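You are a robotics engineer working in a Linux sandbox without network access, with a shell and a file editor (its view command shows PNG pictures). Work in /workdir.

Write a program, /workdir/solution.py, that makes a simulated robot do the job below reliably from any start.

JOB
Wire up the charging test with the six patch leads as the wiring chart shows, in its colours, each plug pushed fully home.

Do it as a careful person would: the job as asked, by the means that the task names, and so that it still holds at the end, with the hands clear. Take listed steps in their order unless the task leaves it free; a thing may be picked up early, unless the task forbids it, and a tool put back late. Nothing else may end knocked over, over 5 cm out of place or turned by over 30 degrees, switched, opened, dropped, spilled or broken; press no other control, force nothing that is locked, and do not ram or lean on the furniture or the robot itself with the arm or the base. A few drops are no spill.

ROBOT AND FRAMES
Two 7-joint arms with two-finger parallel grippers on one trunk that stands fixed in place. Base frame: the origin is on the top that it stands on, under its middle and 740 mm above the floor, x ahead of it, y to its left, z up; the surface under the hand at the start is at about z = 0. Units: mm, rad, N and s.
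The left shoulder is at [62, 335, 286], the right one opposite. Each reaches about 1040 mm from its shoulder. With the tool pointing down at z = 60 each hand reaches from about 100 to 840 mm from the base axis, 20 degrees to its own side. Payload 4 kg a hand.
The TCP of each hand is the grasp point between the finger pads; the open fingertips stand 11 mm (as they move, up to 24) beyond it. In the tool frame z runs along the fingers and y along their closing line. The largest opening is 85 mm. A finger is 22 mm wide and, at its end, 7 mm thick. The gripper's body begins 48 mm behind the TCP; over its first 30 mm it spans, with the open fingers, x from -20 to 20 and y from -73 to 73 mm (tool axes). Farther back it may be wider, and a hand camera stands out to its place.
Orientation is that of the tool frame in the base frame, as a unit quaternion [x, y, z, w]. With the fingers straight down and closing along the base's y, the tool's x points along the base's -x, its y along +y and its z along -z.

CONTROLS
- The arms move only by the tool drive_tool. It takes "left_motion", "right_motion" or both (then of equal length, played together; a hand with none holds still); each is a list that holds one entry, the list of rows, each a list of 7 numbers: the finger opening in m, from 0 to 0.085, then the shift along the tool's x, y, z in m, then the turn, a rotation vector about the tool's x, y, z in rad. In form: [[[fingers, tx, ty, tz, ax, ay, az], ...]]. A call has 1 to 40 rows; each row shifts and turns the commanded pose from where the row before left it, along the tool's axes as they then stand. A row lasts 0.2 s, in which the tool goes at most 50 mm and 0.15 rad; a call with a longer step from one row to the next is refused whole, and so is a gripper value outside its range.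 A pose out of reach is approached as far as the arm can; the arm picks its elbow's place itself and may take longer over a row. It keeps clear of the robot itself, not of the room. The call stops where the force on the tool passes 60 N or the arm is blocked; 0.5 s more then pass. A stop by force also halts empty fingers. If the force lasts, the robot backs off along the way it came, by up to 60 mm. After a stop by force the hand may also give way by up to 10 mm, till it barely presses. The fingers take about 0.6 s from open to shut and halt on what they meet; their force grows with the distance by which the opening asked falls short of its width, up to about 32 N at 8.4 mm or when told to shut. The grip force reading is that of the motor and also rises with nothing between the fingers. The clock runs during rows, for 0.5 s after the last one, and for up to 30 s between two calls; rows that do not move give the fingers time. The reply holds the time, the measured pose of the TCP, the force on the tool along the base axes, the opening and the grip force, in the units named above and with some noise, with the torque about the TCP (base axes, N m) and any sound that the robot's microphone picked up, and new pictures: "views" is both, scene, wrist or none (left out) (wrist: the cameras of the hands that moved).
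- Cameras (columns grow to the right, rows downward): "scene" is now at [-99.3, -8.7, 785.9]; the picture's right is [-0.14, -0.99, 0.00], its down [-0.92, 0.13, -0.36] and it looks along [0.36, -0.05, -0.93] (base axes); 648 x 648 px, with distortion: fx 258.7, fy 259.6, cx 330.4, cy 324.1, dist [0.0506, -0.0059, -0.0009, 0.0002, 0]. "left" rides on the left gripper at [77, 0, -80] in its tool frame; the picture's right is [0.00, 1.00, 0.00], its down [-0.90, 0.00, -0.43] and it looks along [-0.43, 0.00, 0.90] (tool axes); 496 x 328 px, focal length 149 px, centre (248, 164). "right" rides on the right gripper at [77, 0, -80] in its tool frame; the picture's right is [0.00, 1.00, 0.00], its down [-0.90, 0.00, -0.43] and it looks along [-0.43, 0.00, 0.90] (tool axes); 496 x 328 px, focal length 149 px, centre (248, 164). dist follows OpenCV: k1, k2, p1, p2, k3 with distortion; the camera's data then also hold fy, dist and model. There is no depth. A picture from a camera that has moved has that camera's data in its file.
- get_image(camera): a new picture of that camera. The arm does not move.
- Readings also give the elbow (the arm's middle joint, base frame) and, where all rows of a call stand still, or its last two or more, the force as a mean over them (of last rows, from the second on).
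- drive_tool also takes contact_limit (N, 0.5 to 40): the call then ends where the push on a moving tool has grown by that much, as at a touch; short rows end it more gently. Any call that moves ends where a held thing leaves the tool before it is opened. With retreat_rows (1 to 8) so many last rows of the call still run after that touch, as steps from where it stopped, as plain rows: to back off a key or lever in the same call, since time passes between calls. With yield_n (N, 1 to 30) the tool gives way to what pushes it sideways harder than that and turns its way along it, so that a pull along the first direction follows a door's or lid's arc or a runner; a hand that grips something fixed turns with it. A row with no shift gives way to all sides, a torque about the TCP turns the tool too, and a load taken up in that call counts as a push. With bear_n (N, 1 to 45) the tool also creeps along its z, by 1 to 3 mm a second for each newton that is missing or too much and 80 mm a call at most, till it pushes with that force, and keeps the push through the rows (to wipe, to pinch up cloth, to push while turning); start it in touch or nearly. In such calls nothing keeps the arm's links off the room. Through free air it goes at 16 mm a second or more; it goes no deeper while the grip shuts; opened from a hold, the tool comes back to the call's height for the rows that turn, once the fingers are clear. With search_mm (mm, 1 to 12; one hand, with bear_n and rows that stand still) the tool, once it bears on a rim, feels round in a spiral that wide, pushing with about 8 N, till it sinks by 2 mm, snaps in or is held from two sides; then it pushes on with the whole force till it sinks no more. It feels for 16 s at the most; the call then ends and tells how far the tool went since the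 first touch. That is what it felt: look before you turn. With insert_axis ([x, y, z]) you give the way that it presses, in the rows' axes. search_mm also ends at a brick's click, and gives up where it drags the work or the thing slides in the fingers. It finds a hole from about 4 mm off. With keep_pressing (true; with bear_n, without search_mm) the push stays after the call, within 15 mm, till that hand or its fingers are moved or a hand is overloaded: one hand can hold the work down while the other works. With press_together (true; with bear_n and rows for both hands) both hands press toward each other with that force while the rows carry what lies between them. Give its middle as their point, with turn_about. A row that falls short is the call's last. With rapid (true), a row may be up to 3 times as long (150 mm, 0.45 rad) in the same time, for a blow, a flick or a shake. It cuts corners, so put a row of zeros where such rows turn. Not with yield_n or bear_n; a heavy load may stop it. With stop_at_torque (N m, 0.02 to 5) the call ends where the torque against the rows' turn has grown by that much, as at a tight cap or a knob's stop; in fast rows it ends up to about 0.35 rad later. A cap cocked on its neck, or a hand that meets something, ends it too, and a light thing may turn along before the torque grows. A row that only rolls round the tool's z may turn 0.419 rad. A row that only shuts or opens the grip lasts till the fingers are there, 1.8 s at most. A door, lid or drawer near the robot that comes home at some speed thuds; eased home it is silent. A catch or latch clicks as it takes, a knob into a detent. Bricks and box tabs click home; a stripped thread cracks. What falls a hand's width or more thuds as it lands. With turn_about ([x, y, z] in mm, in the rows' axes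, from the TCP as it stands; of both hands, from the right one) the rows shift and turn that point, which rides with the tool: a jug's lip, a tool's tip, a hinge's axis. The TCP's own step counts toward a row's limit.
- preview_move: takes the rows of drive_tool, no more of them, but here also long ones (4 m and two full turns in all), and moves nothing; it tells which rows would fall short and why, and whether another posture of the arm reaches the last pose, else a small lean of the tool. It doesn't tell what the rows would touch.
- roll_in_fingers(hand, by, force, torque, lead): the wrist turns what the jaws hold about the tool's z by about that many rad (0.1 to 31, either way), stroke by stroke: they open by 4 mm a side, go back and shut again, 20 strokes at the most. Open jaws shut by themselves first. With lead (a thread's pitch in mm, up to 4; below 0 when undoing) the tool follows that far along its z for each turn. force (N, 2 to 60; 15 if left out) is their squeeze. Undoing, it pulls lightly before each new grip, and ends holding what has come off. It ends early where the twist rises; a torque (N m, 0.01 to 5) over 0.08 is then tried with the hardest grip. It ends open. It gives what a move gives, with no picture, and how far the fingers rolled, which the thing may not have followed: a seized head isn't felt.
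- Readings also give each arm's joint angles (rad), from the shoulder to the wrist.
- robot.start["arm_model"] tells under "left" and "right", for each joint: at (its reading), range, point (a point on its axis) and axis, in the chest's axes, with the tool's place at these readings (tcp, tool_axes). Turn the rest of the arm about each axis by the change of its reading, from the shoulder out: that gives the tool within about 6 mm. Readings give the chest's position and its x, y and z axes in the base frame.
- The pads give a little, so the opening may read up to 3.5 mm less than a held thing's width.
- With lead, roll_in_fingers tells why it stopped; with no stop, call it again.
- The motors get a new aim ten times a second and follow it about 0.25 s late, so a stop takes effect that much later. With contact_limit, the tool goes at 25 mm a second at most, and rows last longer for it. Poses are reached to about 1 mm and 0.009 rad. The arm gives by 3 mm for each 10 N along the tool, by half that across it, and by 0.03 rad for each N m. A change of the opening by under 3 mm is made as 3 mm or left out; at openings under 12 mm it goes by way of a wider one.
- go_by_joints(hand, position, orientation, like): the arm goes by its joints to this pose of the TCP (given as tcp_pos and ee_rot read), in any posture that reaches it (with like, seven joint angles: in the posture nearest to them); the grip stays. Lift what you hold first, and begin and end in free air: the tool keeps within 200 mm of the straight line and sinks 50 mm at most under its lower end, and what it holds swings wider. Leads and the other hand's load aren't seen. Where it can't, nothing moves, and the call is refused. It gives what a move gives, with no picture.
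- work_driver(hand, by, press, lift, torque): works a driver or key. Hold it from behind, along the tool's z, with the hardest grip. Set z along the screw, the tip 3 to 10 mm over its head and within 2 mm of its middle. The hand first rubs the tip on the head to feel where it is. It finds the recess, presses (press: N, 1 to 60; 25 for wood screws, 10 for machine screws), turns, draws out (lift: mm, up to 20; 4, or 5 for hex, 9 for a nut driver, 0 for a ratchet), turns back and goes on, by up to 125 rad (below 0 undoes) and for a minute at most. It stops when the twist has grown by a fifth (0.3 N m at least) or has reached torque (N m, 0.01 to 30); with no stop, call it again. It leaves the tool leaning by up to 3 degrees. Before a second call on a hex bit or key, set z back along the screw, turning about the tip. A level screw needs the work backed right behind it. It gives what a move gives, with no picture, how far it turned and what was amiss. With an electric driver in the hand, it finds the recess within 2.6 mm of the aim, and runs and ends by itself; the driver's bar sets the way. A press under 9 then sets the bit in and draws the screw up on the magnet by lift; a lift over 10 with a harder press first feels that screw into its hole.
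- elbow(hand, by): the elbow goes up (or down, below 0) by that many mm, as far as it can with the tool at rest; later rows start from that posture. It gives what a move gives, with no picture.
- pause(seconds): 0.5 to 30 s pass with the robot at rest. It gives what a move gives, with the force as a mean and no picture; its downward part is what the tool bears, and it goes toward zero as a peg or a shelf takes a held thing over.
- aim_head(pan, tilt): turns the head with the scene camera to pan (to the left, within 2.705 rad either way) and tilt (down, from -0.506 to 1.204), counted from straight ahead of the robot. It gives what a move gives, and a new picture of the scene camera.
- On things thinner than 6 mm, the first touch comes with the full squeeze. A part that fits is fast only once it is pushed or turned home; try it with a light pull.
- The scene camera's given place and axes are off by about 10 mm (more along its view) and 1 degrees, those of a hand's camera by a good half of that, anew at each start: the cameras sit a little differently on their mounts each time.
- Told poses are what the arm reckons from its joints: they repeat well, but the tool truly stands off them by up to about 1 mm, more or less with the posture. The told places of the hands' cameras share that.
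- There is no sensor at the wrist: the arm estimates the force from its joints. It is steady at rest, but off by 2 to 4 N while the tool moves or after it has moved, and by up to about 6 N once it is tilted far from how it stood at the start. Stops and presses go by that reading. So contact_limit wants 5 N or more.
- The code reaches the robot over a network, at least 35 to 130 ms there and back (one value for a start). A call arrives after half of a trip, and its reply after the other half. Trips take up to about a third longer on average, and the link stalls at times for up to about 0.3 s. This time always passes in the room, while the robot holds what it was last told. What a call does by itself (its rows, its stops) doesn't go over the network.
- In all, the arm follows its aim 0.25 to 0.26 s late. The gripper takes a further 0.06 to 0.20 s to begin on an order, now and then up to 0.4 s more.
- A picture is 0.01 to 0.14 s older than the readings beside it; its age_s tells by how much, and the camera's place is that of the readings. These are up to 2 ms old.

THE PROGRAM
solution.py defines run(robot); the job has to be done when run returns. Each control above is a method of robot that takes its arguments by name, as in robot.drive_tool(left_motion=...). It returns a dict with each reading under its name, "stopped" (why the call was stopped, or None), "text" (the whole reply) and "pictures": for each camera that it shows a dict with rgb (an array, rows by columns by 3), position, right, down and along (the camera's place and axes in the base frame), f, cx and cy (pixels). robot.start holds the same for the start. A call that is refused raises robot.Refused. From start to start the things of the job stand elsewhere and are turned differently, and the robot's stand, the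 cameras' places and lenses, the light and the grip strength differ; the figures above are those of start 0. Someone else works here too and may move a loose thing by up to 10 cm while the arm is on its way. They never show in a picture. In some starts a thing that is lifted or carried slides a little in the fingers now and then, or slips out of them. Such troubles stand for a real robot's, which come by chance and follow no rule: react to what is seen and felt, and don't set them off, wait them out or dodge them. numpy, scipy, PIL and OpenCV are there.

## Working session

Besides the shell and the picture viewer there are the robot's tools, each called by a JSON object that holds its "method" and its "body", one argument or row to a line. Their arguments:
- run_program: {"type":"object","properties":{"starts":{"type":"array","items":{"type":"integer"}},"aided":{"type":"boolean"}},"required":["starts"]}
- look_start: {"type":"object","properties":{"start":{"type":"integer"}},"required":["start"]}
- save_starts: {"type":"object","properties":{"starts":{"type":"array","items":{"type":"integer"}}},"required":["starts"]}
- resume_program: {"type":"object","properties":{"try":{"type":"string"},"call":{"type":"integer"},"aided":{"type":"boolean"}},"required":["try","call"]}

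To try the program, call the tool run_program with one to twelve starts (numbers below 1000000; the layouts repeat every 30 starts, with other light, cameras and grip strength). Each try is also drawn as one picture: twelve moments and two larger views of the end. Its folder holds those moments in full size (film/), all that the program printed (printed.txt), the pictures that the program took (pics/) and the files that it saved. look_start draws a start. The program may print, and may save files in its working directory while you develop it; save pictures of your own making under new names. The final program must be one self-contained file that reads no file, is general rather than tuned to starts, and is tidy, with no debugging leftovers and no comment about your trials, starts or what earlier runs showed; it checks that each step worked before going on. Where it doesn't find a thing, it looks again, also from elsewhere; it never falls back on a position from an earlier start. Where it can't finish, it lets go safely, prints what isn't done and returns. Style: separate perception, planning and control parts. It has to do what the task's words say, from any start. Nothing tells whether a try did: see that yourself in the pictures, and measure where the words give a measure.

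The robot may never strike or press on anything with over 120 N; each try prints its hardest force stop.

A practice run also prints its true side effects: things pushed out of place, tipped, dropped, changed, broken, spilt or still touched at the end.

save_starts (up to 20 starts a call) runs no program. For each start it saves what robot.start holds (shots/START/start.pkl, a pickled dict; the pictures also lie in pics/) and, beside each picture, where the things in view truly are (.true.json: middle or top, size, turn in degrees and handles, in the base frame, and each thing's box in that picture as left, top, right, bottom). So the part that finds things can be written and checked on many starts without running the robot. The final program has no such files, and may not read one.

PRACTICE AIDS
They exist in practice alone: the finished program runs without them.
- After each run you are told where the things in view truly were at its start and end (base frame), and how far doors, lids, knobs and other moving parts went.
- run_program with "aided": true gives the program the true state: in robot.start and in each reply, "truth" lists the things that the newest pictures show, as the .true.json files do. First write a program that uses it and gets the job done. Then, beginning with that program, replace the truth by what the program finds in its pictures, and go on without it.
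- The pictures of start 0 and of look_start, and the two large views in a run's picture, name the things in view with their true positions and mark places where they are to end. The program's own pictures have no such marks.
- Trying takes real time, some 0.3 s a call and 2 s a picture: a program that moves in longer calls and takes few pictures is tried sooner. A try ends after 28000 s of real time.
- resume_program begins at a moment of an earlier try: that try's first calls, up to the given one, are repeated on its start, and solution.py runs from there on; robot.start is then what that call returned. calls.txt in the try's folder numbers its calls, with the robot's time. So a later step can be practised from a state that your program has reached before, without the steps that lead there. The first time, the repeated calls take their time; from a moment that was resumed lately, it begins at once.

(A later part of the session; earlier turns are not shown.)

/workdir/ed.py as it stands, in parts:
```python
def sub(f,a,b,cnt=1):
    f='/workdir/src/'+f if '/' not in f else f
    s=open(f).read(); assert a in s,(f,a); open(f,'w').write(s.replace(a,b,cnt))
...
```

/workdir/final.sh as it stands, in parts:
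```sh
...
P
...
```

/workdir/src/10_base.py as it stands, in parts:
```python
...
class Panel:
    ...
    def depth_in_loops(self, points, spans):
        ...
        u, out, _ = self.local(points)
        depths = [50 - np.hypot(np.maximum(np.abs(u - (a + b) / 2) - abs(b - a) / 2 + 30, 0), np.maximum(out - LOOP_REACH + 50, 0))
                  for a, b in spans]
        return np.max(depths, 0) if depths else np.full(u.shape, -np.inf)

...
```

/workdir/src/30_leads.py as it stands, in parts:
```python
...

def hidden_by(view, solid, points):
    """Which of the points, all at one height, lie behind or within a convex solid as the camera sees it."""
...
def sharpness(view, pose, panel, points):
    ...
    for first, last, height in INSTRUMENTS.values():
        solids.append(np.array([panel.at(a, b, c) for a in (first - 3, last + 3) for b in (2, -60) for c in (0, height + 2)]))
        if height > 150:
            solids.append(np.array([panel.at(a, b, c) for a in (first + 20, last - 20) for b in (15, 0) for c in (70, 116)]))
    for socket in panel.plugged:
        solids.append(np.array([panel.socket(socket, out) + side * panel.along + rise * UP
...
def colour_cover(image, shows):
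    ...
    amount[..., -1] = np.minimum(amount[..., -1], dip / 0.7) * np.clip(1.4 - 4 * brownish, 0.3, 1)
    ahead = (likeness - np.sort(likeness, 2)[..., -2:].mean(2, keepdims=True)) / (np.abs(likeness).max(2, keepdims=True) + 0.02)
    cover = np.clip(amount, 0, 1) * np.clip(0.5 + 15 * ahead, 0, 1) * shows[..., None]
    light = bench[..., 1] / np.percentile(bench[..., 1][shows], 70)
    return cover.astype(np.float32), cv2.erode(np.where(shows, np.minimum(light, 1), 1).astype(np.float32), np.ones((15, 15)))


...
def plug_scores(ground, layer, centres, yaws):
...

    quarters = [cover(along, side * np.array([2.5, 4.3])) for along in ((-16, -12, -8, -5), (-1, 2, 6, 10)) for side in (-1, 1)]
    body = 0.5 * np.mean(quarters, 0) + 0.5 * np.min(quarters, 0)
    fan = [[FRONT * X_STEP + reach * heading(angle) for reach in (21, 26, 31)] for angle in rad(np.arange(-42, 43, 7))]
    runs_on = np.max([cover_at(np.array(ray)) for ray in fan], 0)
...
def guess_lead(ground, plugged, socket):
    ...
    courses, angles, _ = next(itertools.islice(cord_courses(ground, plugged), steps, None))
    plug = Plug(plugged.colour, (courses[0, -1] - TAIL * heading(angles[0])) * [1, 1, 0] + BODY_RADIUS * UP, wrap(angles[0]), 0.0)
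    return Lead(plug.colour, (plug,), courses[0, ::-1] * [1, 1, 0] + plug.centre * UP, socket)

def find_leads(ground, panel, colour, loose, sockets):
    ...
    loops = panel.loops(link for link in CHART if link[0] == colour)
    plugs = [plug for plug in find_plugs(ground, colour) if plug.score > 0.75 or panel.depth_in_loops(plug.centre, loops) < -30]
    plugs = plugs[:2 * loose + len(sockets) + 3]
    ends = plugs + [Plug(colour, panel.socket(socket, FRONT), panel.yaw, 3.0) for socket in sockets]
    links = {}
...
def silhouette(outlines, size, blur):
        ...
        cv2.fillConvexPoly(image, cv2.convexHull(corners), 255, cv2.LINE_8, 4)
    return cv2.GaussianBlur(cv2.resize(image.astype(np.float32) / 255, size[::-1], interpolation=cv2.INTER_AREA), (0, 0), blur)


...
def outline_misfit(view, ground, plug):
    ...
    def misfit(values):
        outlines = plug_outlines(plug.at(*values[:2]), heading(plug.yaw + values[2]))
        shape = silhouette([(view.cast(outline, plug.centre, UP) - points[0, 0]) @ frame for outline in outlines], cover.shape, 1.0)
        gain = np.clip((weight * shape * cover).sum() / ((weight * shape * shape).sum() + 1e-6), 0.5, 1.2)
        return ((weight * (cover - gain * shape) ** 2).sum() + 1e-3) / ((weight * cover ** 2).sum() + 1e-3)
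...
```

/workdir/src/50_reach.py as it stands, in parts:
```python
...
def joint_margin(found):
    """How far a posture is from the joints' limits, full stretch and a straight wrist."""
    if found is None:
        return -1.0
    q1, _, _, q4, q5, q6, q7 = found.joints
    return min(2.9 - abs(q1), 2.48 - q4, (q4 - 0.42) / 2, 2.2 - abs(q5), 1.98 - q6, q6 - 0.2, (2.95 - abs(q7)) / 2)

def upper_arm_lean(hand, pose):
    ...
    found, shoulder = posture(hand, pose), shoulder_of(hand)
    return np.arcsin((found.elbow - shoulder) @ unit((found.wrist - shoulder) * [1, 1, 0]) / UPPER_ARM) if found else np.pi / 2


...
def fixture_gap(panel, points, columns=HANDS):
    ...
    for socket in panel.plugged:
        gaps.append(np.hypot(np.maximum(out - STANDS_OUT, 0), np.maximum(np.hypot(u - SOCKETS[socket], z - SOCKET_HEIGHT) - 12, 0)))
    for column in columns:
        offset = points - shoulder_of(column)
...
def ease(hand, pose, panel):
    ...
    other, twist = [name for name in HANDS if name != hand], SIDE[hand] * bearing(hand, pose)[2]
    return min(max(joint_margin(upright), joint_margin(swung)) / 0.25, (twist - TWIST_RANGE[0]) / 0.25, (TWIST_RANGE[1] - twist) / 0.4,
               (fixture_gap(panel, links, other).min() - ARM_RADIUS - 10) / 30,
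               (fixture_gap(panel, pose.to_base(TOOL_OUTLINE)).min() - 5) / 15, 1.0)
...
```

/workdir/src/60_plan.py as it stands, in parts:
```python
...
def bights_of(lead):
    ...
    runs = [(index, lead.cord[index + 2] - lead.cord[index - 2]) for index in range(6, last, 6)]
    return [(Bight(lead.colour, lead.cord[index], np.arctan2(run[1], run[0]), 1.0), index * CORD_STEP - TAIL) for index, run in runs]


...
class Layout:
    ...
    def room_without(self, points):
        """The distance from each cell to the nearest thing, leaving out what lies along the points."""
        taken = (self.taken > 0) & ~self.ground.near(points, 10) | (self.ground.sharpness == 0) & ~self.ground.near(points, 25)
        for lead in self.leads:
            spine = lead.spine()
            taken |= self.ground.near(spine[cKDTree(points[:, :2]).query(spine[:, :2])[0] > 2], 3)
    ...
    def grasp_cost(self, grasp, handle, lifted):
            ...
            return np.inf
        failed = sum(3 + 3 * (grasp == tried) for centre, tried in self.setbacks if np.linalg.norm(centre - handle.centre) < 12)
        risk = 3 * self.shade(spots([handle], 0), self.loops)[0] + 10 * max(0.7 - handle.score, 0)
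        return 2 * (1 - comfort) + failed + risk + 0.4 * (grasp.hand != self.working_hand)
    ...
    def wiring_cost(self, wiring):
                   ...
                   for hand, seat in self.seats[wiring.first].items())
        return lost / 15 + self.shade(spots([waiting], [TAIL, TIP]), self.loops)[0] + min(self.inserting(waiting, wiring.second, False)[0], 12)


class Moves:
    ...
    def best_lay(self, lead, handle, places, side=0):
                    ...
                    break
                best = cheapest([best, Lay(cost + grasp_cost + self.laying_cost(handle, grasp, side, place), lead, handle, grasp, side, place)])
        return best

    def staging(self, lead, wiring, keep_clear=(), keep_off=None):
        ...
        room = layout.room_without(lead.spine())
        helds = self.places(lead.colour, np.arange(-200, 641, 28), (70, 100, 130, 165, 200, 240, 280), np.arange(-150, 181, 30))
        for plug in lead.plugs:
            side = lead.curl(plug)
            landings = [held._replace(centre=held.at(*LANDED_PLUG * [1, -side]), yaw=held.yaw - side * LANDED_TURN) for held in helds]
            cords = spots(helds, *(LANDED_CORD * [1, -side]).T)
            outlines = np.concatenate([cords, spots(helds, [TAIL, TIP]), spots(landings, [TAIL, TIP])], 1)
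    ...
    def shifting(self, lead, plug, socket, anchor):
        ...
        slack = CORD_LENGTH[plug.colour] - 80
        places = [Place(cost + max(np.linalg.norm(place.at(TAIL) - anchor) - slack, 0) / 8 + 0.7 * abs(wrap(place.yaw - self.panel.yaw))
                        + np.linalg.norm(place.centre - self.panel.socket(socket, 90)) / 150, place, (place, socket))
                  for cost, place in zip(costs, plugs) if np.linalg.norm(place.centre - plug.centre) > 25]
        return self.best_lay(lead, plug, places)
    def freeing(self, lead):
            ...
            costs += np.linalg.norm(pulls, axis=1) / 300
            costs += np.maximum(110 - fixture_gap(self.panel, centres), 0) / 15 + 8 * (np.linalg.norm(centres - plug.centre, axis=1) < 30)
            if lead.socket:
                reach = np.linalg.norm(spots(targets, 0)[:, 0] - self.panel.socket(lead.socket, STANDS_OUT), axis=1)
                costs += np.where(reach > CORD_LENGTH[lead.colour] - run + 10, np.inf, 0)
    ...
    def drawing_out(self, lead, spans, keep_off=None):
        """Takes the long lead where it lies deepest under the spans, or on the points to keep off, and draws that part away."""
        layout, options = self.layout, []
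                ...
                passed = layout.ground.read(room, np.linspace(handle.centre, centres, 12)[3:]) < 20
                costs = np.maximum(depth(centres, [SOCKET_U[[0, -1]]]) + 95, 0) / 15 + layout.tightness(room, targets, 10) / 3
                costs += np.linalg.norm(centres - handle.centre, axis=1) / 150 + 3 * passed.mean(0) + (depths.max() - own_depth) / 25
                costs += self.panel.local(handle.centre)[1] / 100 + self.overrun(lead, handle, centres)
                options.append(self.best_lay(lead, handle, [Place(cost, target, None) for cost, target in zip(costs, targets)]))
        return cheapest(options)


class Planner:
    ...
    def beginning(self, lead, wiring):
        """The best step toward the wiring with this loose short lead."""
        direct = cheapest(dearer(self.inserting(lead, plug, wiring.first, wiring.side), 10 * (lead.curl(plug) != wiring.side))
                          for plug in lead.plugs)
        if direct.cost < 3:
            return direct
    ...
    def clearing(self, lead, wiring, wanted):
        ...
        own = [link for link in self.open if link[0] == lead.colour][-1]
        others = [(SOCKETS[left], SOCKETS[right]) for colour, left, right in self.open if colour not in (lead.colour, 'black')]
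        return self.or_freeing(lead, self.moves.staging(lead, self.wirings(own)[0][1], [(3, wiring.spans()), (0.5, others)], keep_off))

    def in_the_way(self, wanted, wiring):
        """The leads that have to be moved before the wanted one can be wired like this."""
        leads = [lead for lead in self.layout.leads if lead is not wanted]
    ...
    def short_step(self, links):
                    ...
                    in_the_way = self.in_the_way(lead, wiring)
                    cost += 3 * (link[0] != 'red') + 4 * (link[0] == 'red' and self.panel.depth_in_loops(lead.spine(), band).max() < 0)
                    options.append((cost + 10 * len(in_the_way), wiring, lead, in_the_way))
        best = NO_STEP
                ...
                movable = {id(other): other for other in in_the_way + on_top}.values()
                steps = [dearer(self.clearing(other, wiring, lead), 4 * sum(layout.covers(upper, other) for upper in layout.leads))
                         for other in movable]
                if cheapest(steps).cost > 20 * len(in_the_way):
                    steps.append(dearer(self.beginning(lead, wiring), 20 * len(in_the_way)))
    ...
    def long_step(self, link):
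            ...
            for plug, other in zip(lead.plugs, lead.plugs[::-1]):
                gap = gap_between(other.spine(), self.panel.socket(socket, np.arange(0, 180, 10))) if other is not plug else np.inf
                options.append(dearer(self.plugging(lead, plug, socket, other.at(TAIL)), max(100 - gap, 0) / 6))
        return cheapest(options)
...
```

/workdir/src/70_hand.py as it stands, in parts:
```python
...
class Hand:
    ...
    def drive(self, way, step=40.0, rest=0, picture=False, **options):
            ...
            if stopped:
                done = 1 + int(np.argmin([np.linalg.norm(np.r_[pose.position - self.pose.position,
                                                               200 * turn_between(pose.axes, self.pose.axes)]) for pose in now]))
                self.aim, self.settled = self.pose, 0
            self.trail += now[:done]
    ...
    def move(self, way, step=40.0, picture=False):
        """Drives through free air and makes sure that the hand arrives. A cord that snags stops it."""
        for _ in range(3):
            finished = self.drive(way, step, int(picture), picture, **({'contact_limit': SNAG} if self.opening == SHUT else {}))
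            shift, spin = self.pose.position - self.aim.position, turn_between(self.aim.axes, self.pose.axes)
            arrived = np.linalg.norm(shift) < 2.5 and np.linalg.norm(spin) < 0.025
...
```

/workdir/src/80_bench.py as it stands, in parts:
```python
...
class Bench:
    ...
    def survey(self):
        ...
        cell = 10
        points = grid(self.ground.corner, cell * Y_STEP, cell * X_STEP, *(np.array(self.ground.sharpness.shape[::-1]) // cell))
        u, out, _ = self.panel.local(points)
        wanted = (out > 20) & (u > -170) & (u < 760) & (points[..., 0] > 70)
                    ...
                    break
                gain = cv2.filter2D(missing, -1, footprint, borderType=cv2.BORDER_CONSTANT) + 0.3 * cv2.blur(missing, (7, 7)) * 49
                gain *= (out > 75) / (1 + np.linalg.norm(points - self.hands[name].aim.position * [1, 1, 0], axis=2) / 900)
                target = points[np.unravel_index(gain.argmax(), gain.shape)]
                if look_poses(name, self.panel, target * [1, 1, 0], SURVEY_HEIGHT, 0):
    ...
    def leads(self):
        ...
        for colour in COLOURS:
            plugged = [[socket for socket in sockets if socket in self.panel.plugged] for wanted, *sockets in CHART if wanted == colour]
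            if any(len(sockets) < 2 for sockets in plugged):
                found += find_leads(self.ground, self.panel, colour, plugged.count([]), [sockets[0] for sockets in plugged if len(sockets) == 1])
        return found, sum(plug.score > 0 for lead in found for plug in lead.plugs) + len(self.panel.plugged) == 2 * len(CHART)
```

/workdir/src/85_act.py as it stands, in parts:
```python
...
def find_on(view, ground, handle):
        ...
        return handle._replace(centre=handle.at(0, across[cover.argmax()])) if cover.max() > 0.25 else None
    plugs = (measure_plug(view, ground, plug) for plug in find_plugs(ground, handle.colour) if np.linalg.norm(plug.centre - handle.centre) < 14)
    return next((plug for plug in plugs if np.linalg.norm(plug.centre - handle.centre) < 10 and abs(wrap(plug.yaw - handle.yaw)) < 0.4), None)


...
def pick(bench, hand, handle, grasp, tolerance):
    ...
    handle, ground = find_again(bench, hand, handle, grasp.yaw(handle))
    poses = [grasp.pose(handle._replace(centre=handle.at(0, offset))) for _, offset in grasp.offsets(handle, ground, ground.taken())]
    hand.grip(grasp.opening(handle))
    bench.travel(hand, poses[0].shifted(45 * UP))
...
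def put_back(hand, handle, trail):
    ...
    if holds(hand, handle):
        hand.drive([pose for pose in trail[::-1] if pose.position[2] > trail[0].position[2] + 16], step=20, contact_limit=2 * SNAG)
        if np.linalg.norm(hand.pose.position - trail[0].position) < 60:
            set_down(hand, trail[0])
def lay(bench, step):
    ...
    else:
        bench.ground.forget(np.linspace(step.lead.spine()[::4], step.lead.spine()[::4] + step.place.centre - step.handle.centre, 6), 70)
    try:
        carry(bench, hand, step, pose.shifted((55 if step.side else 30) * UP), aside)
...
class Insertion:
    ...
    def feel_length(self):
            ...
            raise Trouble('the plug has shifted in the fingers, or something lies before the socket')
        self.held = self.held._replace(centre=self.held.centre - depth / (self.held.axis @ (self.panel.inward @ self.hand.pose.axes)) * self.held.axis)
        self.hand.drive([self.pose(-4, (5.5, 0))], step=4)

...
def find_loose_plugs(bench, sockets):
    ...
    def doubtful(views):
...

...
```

```bash
cd /workdir && cat > tidy.py <<'E'
def sub(f,a,b):
    f='/workdir/src/'+f; s=open(f).read(); assert s.count(a)==1,(f,a,s.count(a)); open(f,'w').write(s.replace(a,b))
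f='10_base.py'
sub(f,"""        depths = [50 - np.hypot(np.maximum(np.abs(u - (a + b) / 2) - abs(b - a) / 2 + 30, 0), np.maximum(out - LOOP_REACH + 50, 0))
                  for a, b in spans]
""","""        beyond = np.maximum(out - LOOP_REACH + 50, 0)
        depths = [50 - np.hypot(np.maximum(np.abs(u - (a + b) / 2) - abs(b - a) / 2 + 30, 0), beyond) for a, b in spans]
""")
f='30_leads.py'
sub(f,"""        solids.append(np.array([panel.at(a, b, c) for a in (first - 3, last + 3) for b in (2, -60) for c in (0, height + 2)]))
""","""        solids.append(block(panel, (first - 3, last + 3), (2, -60), (0, height + 2)))
""")
sub(f,"""            solids.append(np.array([panel.at(a, b, c) for a in (first + 20, last - 20) for b in (15, 0) for c in (70, 116)]))
""","""            solids.append(block(panel, (first + 20, last - 20), (15, 0), (70, 116)))
""")
sub(f,"""def hidden_by(""","""def block(panel, us, outs, zs):
    return np.array([panel.at(*corner) for corner in itertools.product(us, outs, zs)])


def hidden_by(""")
sub(f,"""    ahead = (likeness - np.sort(likeness, 2)[..., -2:].mean(2, keepdims=True)) / (np.abs(likeness).max(2, keepdims=True) + 0.02)
""","""    rivals = np.sort(likeness, 2)[..., -2:].mean(2, keepdims=True)
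    ahead = (likeness - rivals) / (np.abs(likeness).max(2, keepdims=True) + 0.02)
""")
sub(f,"""    light = bench[..., 1] / np.percentile(bench[..., 1][shows], 70)
    return cover.astype(np.float32), cv2.erode(np.where(shows, np.minimum(light, 1), 1).astype(np.float32), np.ones((15, 15)))
""","""    light = np.where(shows, np.minimum(bench[..., 1] / np.percentile(bench[..., 1][shows], 70), 1), 1)
    return cover.astype(np.float32), cv2.erode(light.astype(np.float32), np.ones((15, 15)))
""")
sub(f,"""    quarters = [cover(along, side * np.array([2.5, 4.3])) for along in ((-16, -12, -8, -5), (-1, 2, 6, 10)) for side in (-1, 1)]
""","""    quarters = [cover(along, side * np.array([2.5, 4.3]))
                for along in ((-16, -12, -8, -5), (-1, 2, 6, 10)) for side in (-1, 1)]
""")
sub(f,"""    plug = Plug(plugged.colour, (courses[0, -1] - TAIL * heading(angles[0])) * [1, 1, 0] + BODY_RADIUS * UP, wrap(angles[0]), 0.0)
""","""    centre = (courses[0, -1] - TAIL * heading(angles[0])) * [1, 1, 0] + BODY_RADIUS * UP
    plug = Plug(plugged.colour, centre, wrap(angles[0]), 0.0)
""")
sub(f,"""    plugs = [plug for plug in find_plugs(ground, colour) if plug.score > 0.75 or panel.depth_in_loops(plug.centre, loops) < -30]
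""","""    plugs = [plug for plug in find_plugs(ground, colour)
             if plug.score > 0.75 or panel.depth_in_loops(plug.centre, loops) < -30]
""")
sub(f,"""    return cv2.GaussianBlur(cv2.resize(image.astype(np.float32) / 255, size[::-1], interpolation=cv2.INTER_AREA), (0, 0), blur)
""","""    shares = cv2.resize(image.astype(np.float32) / 255, size[::-1], interpolation=cv2.INTER_AREA)
    return cv2.GaussianBlur(shares, (0, 0), blur)
""")
sub(f,"""        shape = silhouette([(view.cast(outline, plug.centre, UP) - points[0, 0]) @ frame for outline in outlines], cover.shape, 1.0)
""","""        as_seen = [(view.cast(outline, plug.centre, UP) - points[0, 0]) @ frame for outline in outlines]
        shape = silhouette(as_seen, cover.shape, 1.0)
""")
f='50_reach.py'
sub(f,"""    return np.arcsin((found.elbow - shoulder) @ unit((found.wrist - shoulder) * [1, 1, 0]) / UPPER_ARM) if found else np.pi / 2
""","""    if found is None:
        return np.pi / 2
    return np.arcsin((found.elbow - shoulder) @ unit((found.wrist - shoulder) * [1, 1, 0]) / UPPER_ARM)
""")
sub(f,"""        gaps.append(np.hypot(np.maximum(out - STANDS_OUT, 0), np.maximum(np.hypot(u - SOCKETS[socket], z - SOCKET_HEIGHT) - 12, 0)))
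""","""        off_axis = np.hypot(u - SOCKETS[socket], z - SOCKET_HEIGHT)
        gaps.append(np.hypot(np.maximum(out - STANDS_OUT, 0), np.maximum(off_axis - 12, 0)))
""")
sub(f,"""/ 0.25, (twist - TWIST_RANGE[0]) / 0.25, (TWIST""","""/ 0.25,
               (twist - TWIST_RANGE[0]) / 0.25, (TWIST""")
f='60_plan.py'
sub(f,"""1.0), index * CORD_STEP - TAIL) for index, run in runs]""","""1.0), index * CORD_STEP - TAIL)
            for index, run in runs]""")
sub(f,"""        taken = (self.taken > 0) & ~self.ground.near(points, 10) | (self.ground.sharpness == 0) & ~self.ground.near(points, 25)
""","""        taken = (self.taken > 0) & ~self.ground.near(points, 10)
        taken |= (self.ground.sharpness == 0) & ~self.ground.near(points, 25)
""")
sub(f,"""for centre, tried in self.setbacks if np""","""for centre, tried in self.setbacks
                     if np""")
sub(f,"""        return lost / 15 + self.shade(spots([waiting], [TAIL, TIP]), self.loops)[0] + min(self.inserting(waiting, wiring.second, False)[0], 12)
""","""        onward = min(self.inserting(waiting, wiring.second, False)[0], 12)
        return lost / 15 + self.shade(spots([waiting], [TAIL, TIP]), self.loops)[0] + onward
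""")
sub(f,"""                best = cheapest([best, Lay(cost + grasp_cost + self.laying_cost(handle, grasp, side, place), lead, handle, grasp, side, place)])
""","""                total = cost + grasp_cost + self.laying_cost(handle, grasp, side, place)
                best = cheapest([best, Lay(total, lead, handle, grasp, side, place)])
""")
sub(f,"""(70, 100, 130, 165, 200, 240, 280), np.arange(-150, 181, 30))""","""(70, 100, 130, 165, 200, 240, 280),
                            np.arange(-150, 181, 30))""")
sub(f,"""yaw=held.yaw - side * LANDED_TURN) for held in helds]""","""yaw=held.yaw - side * LANDED_TURN)
                        for held in helds]""")
sub(f,"""        places = [Place(cost + max(np.linalg.norm(place.at(TAIL) - anchor) - slack, 0) / 8 + 0.7 * abs(wrap(place.yaw - self.panel.yaw))
""","""        places = [Place(cost + max(np.linalg.norm(place.at(TAIL) - anchor) - slack, 0) / 8
                        + 0.7 * abs(wrap(place.yaw - self.panel.yaw))
""")
sub(f,"""            costs += np.maximum(110 - fixture_gap(self.panel, centres), 0) / 15 + 8 * (np.linalg.norm(centres - plug.centre, axis=1) < 30)
""","""            costs += np.maximum(110 - fixture_gap(self.panel, centres), 0) / 15
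            costs += 8 * (np.linalg.norm(centres - plug.centre, axis=1) < 30)
""")
sub(f,"""Takes the long lead where it lies deepest under the spans, or on the points to keep off, and draws that part away.""",
"""Draws away that part of the long lead which lies deepest under the spans, or on the points to keep off.""")
sub(f,"""                costs = np.maximum(depth(centres, [SOCKET_U[[0, -1]]]) + 95, 0) / 15 + layout.tightness(room, targets, 10) / 3
                costs += np.linalg.norm(centres - handle.centre, axis=1) / 150 + 3 * passed.mean(0) + (depths.max() - own_depth) / 25
                costs += self.panel.local(handle.centre)[1] / 100 + self.overrun(lead, handle, centres)
                options.append(self.best_lay(lead, handle, [Place(cost, target, None) for cost, target in zip(costs, targets)]))
""","""                costs = np.maximum(depth(centres, [SOCKET_U[[0, -1]]]) + 95, 0) / 15
                costs += layout.tightness(room, targets, 10) / 3 + self.overrun(lead, handle, centres)
                costs += np.linalg.norm(centres - handle.centre, axis=1) / 150 + 3 * passed.mean(0)
                costs += (depths.max() - own_depth) / 25 + self.panel.local(handle.centre)[1] / 100
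                places = [Place(cost, target, None) for cost, target in zip(costs, targets)]
                options.append(self.best_lay(lead, handle, places))
""")
sub(f,"""        direct = cheapest(dearer(self.inserting(lead, plug, wiring.first, wiring.side), 10 * (lead.curl(plug) != wiring.side))
                          for plug in lead.plugs)
""","""        direct = cheapest(dearer(self.inserting(lead, plug, wiring.first, wiring.side),
                                 10 * (lead.curl(plug) != wiring.side)) for plug in lead.plugs)
""")
sub(f,"""for colour, left, right in self.open if colour not in (lead.colour, 'black')]
        return self.or_freeing(lead, self.moves.staging(lead, self.wirings(own)[0][1], [(3, wiring.spans()), (0.5, others)], keep_off))
""","""for colour, left, right in self.open
                  if colour not in (lead.colour, 'black')]
        keep_clear = [(3, wiring.spans()), (0.5, others)]
        return self.or_freeing(lead, self.moves.staging(lead, self.wirings(own)[0][1], keep_clear, keep_off))
""")
sub(f,"""                    cost += 3 * (link[0] != 'red') + 4 * (link[0] == 'red' and self.panel.depth_in_loops(lead.spine(), band).max() < 0)
""","""                    cost += 4 * (self.panel.depth_in_loops(lead.spine(), band).max() < 0) if link[0] == 'red' else 3
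""")
sub(f,"""                steps = [dearer(self.clearing(other, wiring, lead), 4 * sum(layout.covers(upper, other) for upper in layout.leads))
                         for other in movable]
""","""                steps = [dearer(self.clearing(other, wiring, lead),
                                4 * sum(layout.covers(upper, other) for upper in layout.leads)) for other in movable]
""")
sub(f,"""                gap = gap_between(other.spine(), self.panel.socket(socket, np.arange(0, 180, 10))) if other is not plug else np.inf
""","""                corridor = self.panel.socket(socket, np.arange(0, 180, 10))
                gap = gap_between(other.spine(), corridor) if other is not plug else np.inf
""")
f='70_hand.py'
sub(f,"""                done = 1 + int(np.argmin([np.linalg.norm(np.r_[pose.position - self.pose.position,
                                                               200 * turn_between(pose.axes, self.pose.axes)]) for pose in now]))
""","""                misses = [np.r_[pose.position - self.pose.position, 200 * turn_between(pose.axes, self.pose.axes)]
                          for pose in now]
                done = 1 + int(np.linalg.norm(misses, axis=1).argmin())
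""")
sub(f,"""        for _ in range(3):
            finished = self.drive(way, step, int(picture), picture, **({'contact_limit': SNAG} if self.opening == SHUT else {}))
""","""        guard = {'contact_limit': SNAG} if self.opening == SHUT else {}
        for _ in range(3):
            finished = self.drive(way, step, int(picture), picture, **guard)
""")
f='80_bench.py'
sub(f,"""        points = grid(self.ground.corner, cell * Y_STEP, cell * X_STEP, *(np.array(self.ground.sharpness.shape[::-1]) // cell))
""","""        rows, columns = np.array(self.ground.sharpness.shape) // cell
        points = grid(self.ground.corner, cell * Y_STEP, cell * X_STEP, columns, rows)
""")
sub(f,"""borderType=cv2.BORDER_CONSTANT) + 0.3 * cv2.blur(missing, (7, 7)) * 49
""","""borderType=cv2.BORDER_CONSTANT)
                gain += 0.3 * cv2.blur(missing, (7, 7)) * 49
""")
sub(f,"""if socket in self.panel.plugged] for wanted, *sockets in CHART if wanted == colour]""","""if socket in self.panel.plugged]
                       for wanted, *sockets in CHART if wanted == colour]""")
sub(f,"""                found += find_leads(self.ground, self.panel, colour, plugged.count([]), [sockets[0] for sockets in plugged if len(sockets) == 1])
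        return found, sum(plug.score > 0 for lead in found for plug in lead.plugs) + len(self.panel.plugged) == 2 * len(CHART)
""","""                hanging = [sockets[0] for sockets in plugged if len(sockets) == 1]
                found += find_leads(self.ground, self.panel, colour, plugged.count([]), hanging)
        seen = sum(plug.score > 0 for lead in found for plug in lead.plugs)
        return found, seen + len(self.panel.plugged) == 2 * len(CHART)
""")
f='85_act.py'
sub(f,"""find_plugs(ground, handle.colour) if np.linalg.norm(plug.centre - handle.centre) < 14)""","""find_plugs(ground, handle.colour)
             if np.linalg.norm(plug.centre - handle.centre) < 14)""")
sub(f,"""    return next((plug for plug in plugs if np""","""    return next((plug for plug in plugs
                 if np""")
sub(f,"""offset))) for _, offset in grasp""","""offset)))
             for _, offset in grasp""")
sub(f,"""        hand.drive([pose for pose in trail[::-1] if pose.position[2] > trail[0].position[2] + 16], step=20, contact_limit=2 * SNAG)
""","""        way_back = [pose for pose in trail[::-1] if pose.position[2] > trail[0].position[2] + 16]
        hand.drive(way_back, step=20, contact_limit=2 * SNAG)
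""")
sub(f,"""        bench.ground.forget(np.linspace(step.lead.spine()[::4], step.lead.spine()[::4] + step.place.centre - step.handle.centre, 6), 70)
""","""        spine = step.lead.spine()[::4]
        bench.ground.forget(np.linspace(spine, spine + step.place.centre - step.handle.centre, 6), 70)
""")
sub(f,"""        self.held = self.held._replace(centre=self.held.centre - depth / (self.held.axis @ (self.panel.inward @ self.hand.pose.axes)) * self.held.axis)
""","""        squareness = self.held.axis @ (self.panel.inward @ self.hand.pose.axes)
        self.held = self.held._replace(centre=self.held.centre - depth / squareness * self.held.axis)
""")
sub(f,"""found.items() if len(shorts) in views and""","""found.items()
                if len(shorts) in views and""")
E
python3 tidy.py && cat > same.py <<'E'
import glob,pickle,gzip,sys,numpy as np
def ld(d):
    g={}
    for f in sorted(glob.glob(d+'/[0-9]*.py')): exec(compile(open(f).read(),f,'exec'),g)
    return g
A,B=ld('/workdir/old/src_v7'),ld('/workdir/src')
def plan(g,x):
    G=g['Ground'](x[0],x[2].shape); G.cover=x[1].astype('f4')/255; G.sharpness=x[2].astype('f4')/200
    b=g['Bench'].__new__(g['Bench']); b.ground=G; b.panel=g['Panel'](*x[3]); b.panel.plugged=x[4]
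    leads,ok=b.leads()
    s=g['Planner'](g['Layout'](G,b.panel,leads,[(c,g['Grasp'](*t)) for c,t in x[5] if t],x[6]),g['Counter'](x[7])).next_step()
    return ok,round(float(s.cost),4),tuple(s.grasp),s.handle.centre.round(2).tolist(),s.side
n=0
for d in sys.argv[1:]:
    for f in sorted(glob.glob(f'/workdir/runs/{d}/plan*.gz')):
        x=pickle.load(gzip.open(f)); a,b=plan(A,x),plan(B,x); n+=1
        if a!=b: print(f,a,b)
    L=pickle.load(open(f'/workdir/runs/{d}/log.pkl','rb')); k=0
    for _,_,_,h,r in L['log'][::-1]:
        for name,pic in (r.get('pictures') or {}).items():
            if name=='scene' or 'rgb' not in pic or k>12: continue
            out=[]
            for g in (A,B):
                v=g['View'](pic,L['mounts'][name]); P=g['Panel'](*L['panel']); P.plugged={s:c for c,*ss in g['CHART'] for s in ss}
                pose=g['Pose'](np.array(r[name+'_tcp_pos']),g['Rotation'].from_quat(r[name+'_ee_rot']).as_matrix())
                G=g['Ground']([-45,P.origin[1]-860,4],(520,1150)); G.add(v,pose,P)
                s=min(P.plugged,key=lambda s:np.linalg.norm(P.socket(s)-v.position))
                out.append((G.cover,G.sharpness,g['shortfall'](v,pose,P,s)))
            k+=1
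            assert np.allclose(out[0][0],out[1][0]) and np.allclose(out[0][1],out[1][1]) and out[0][2]==out[1][2]
    print(d,n,k)
E
(python3 same.py 027_start31 & python3 same.py 027_start58 & python3 same.py 027_start56 & wait); bash final.sh; awk 'length>125' solution.py | wc -l
```

```text
027_start58 21 13
027_start56 22 13
027_start31 29 13
  2062  12673 106293 solution.py
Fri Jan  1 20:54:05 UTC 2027
0
```

```bash
cd /workdir && python3 - <<'E'
import symtable,builtins,re
s=open('solution.py').read()
g={}; exec(s,g)
def walk(t):
    for x in t.get_symbols():
        if x.is_global() and x.is_referenced() and x.get_name() not in g and not hasattr(builtins,x.get_name()): print('UNDEF',x.get_name())
        if t.get_type()=='function' and x.is_local() and not x.is_referenced() and not x.is_parameter() and x.get_name()!='_' and not any(x.get_name() in [y.get_name() for y in c.get_symbols()] for c in t.get_children()): print('unused',t.get_name(),x.get_name())
    for c in t.get_children(): walk(c)
walk(symtable.symtable(s,'s','exec'))
print(re.findall(r'open\(|pickle|imwrite|note\(|truth|import \w+',s)); print([l for l in s.splitlines() if 'print(' in l])
E
grep -n "^# [A-Z]" solution.py | cut -c1-130; md5sum solution.py
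```

```text
UNDEF x
UNDEF y
UNDEF z
UNDEF side
UNDEF near
UNDEF far
unused depth_in_loops beyond
unused sharpness socket
unused plug_scores angle
unused find_leads loops
unused plug_outlines circle
unused descend scale
unused ease shares
unused routes curved
unused inserting_hands comforts
unused shifting slack
unused next_step colour
unused doubtful usual
['import contextlib', 'import itertools', 'import Counter', 'import cv2', 'import numpy', 'import least_squares', 'import cKDTree', 'import Rotation']
["            print(f'Trying again: {trouble}.')", "        print(f'Stopped: {trouble}.')", "                print(f'Not done: the {colour} plug for {socket} is not home.')"]
22:# The job and its things
38:# A plug along its own axis, from its middle: the pin's tip, the body's two ends, the boot's end.
45:# The robot. The right arm is the mirror image of the left one.
53:# Geometry
143:# Perception: cameras and the instrument row
296:# Perception: leads on the bench
301:# By what share each colour darkens the bench in red, green and blue.
693:# Planning: what the arms can reach
696:# Heights of the TCP: over all fixtures, with a short lead hanging over them, with its lower plug on the bench.
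887:# Planning: grasps, places and the next step
891:# A short lead as it lies after landing, along the held plug and aside of it: its cord, its other plug, that one's turn.
894:# Each of these links (by its first socket) comes after those that need the bench before it for their second plug.
1014:# With a side, the whole lead goes through the air and its other plug lands to that side of the held one.
1343:# Control: one hand
1473:# Control: getting about and looking
1476:# Poses for calibrating the left hand's camera (y, out, z, then yaw, tilt and roll in degrees).
1480:# Poses of the left hand: out of the other's way, high over the bench, and ready to work.
1652:# Control: handling a lead
1655:# Where the socket is felt for, in this order (sideways, upward). A plug tips more easily than it shifts.
1658:# The leans (pitch, swing) with which a pin that jams is tried.
1973:# The job
ae7f9153c89c098ed4dcae61fa37da26  solution.py
```

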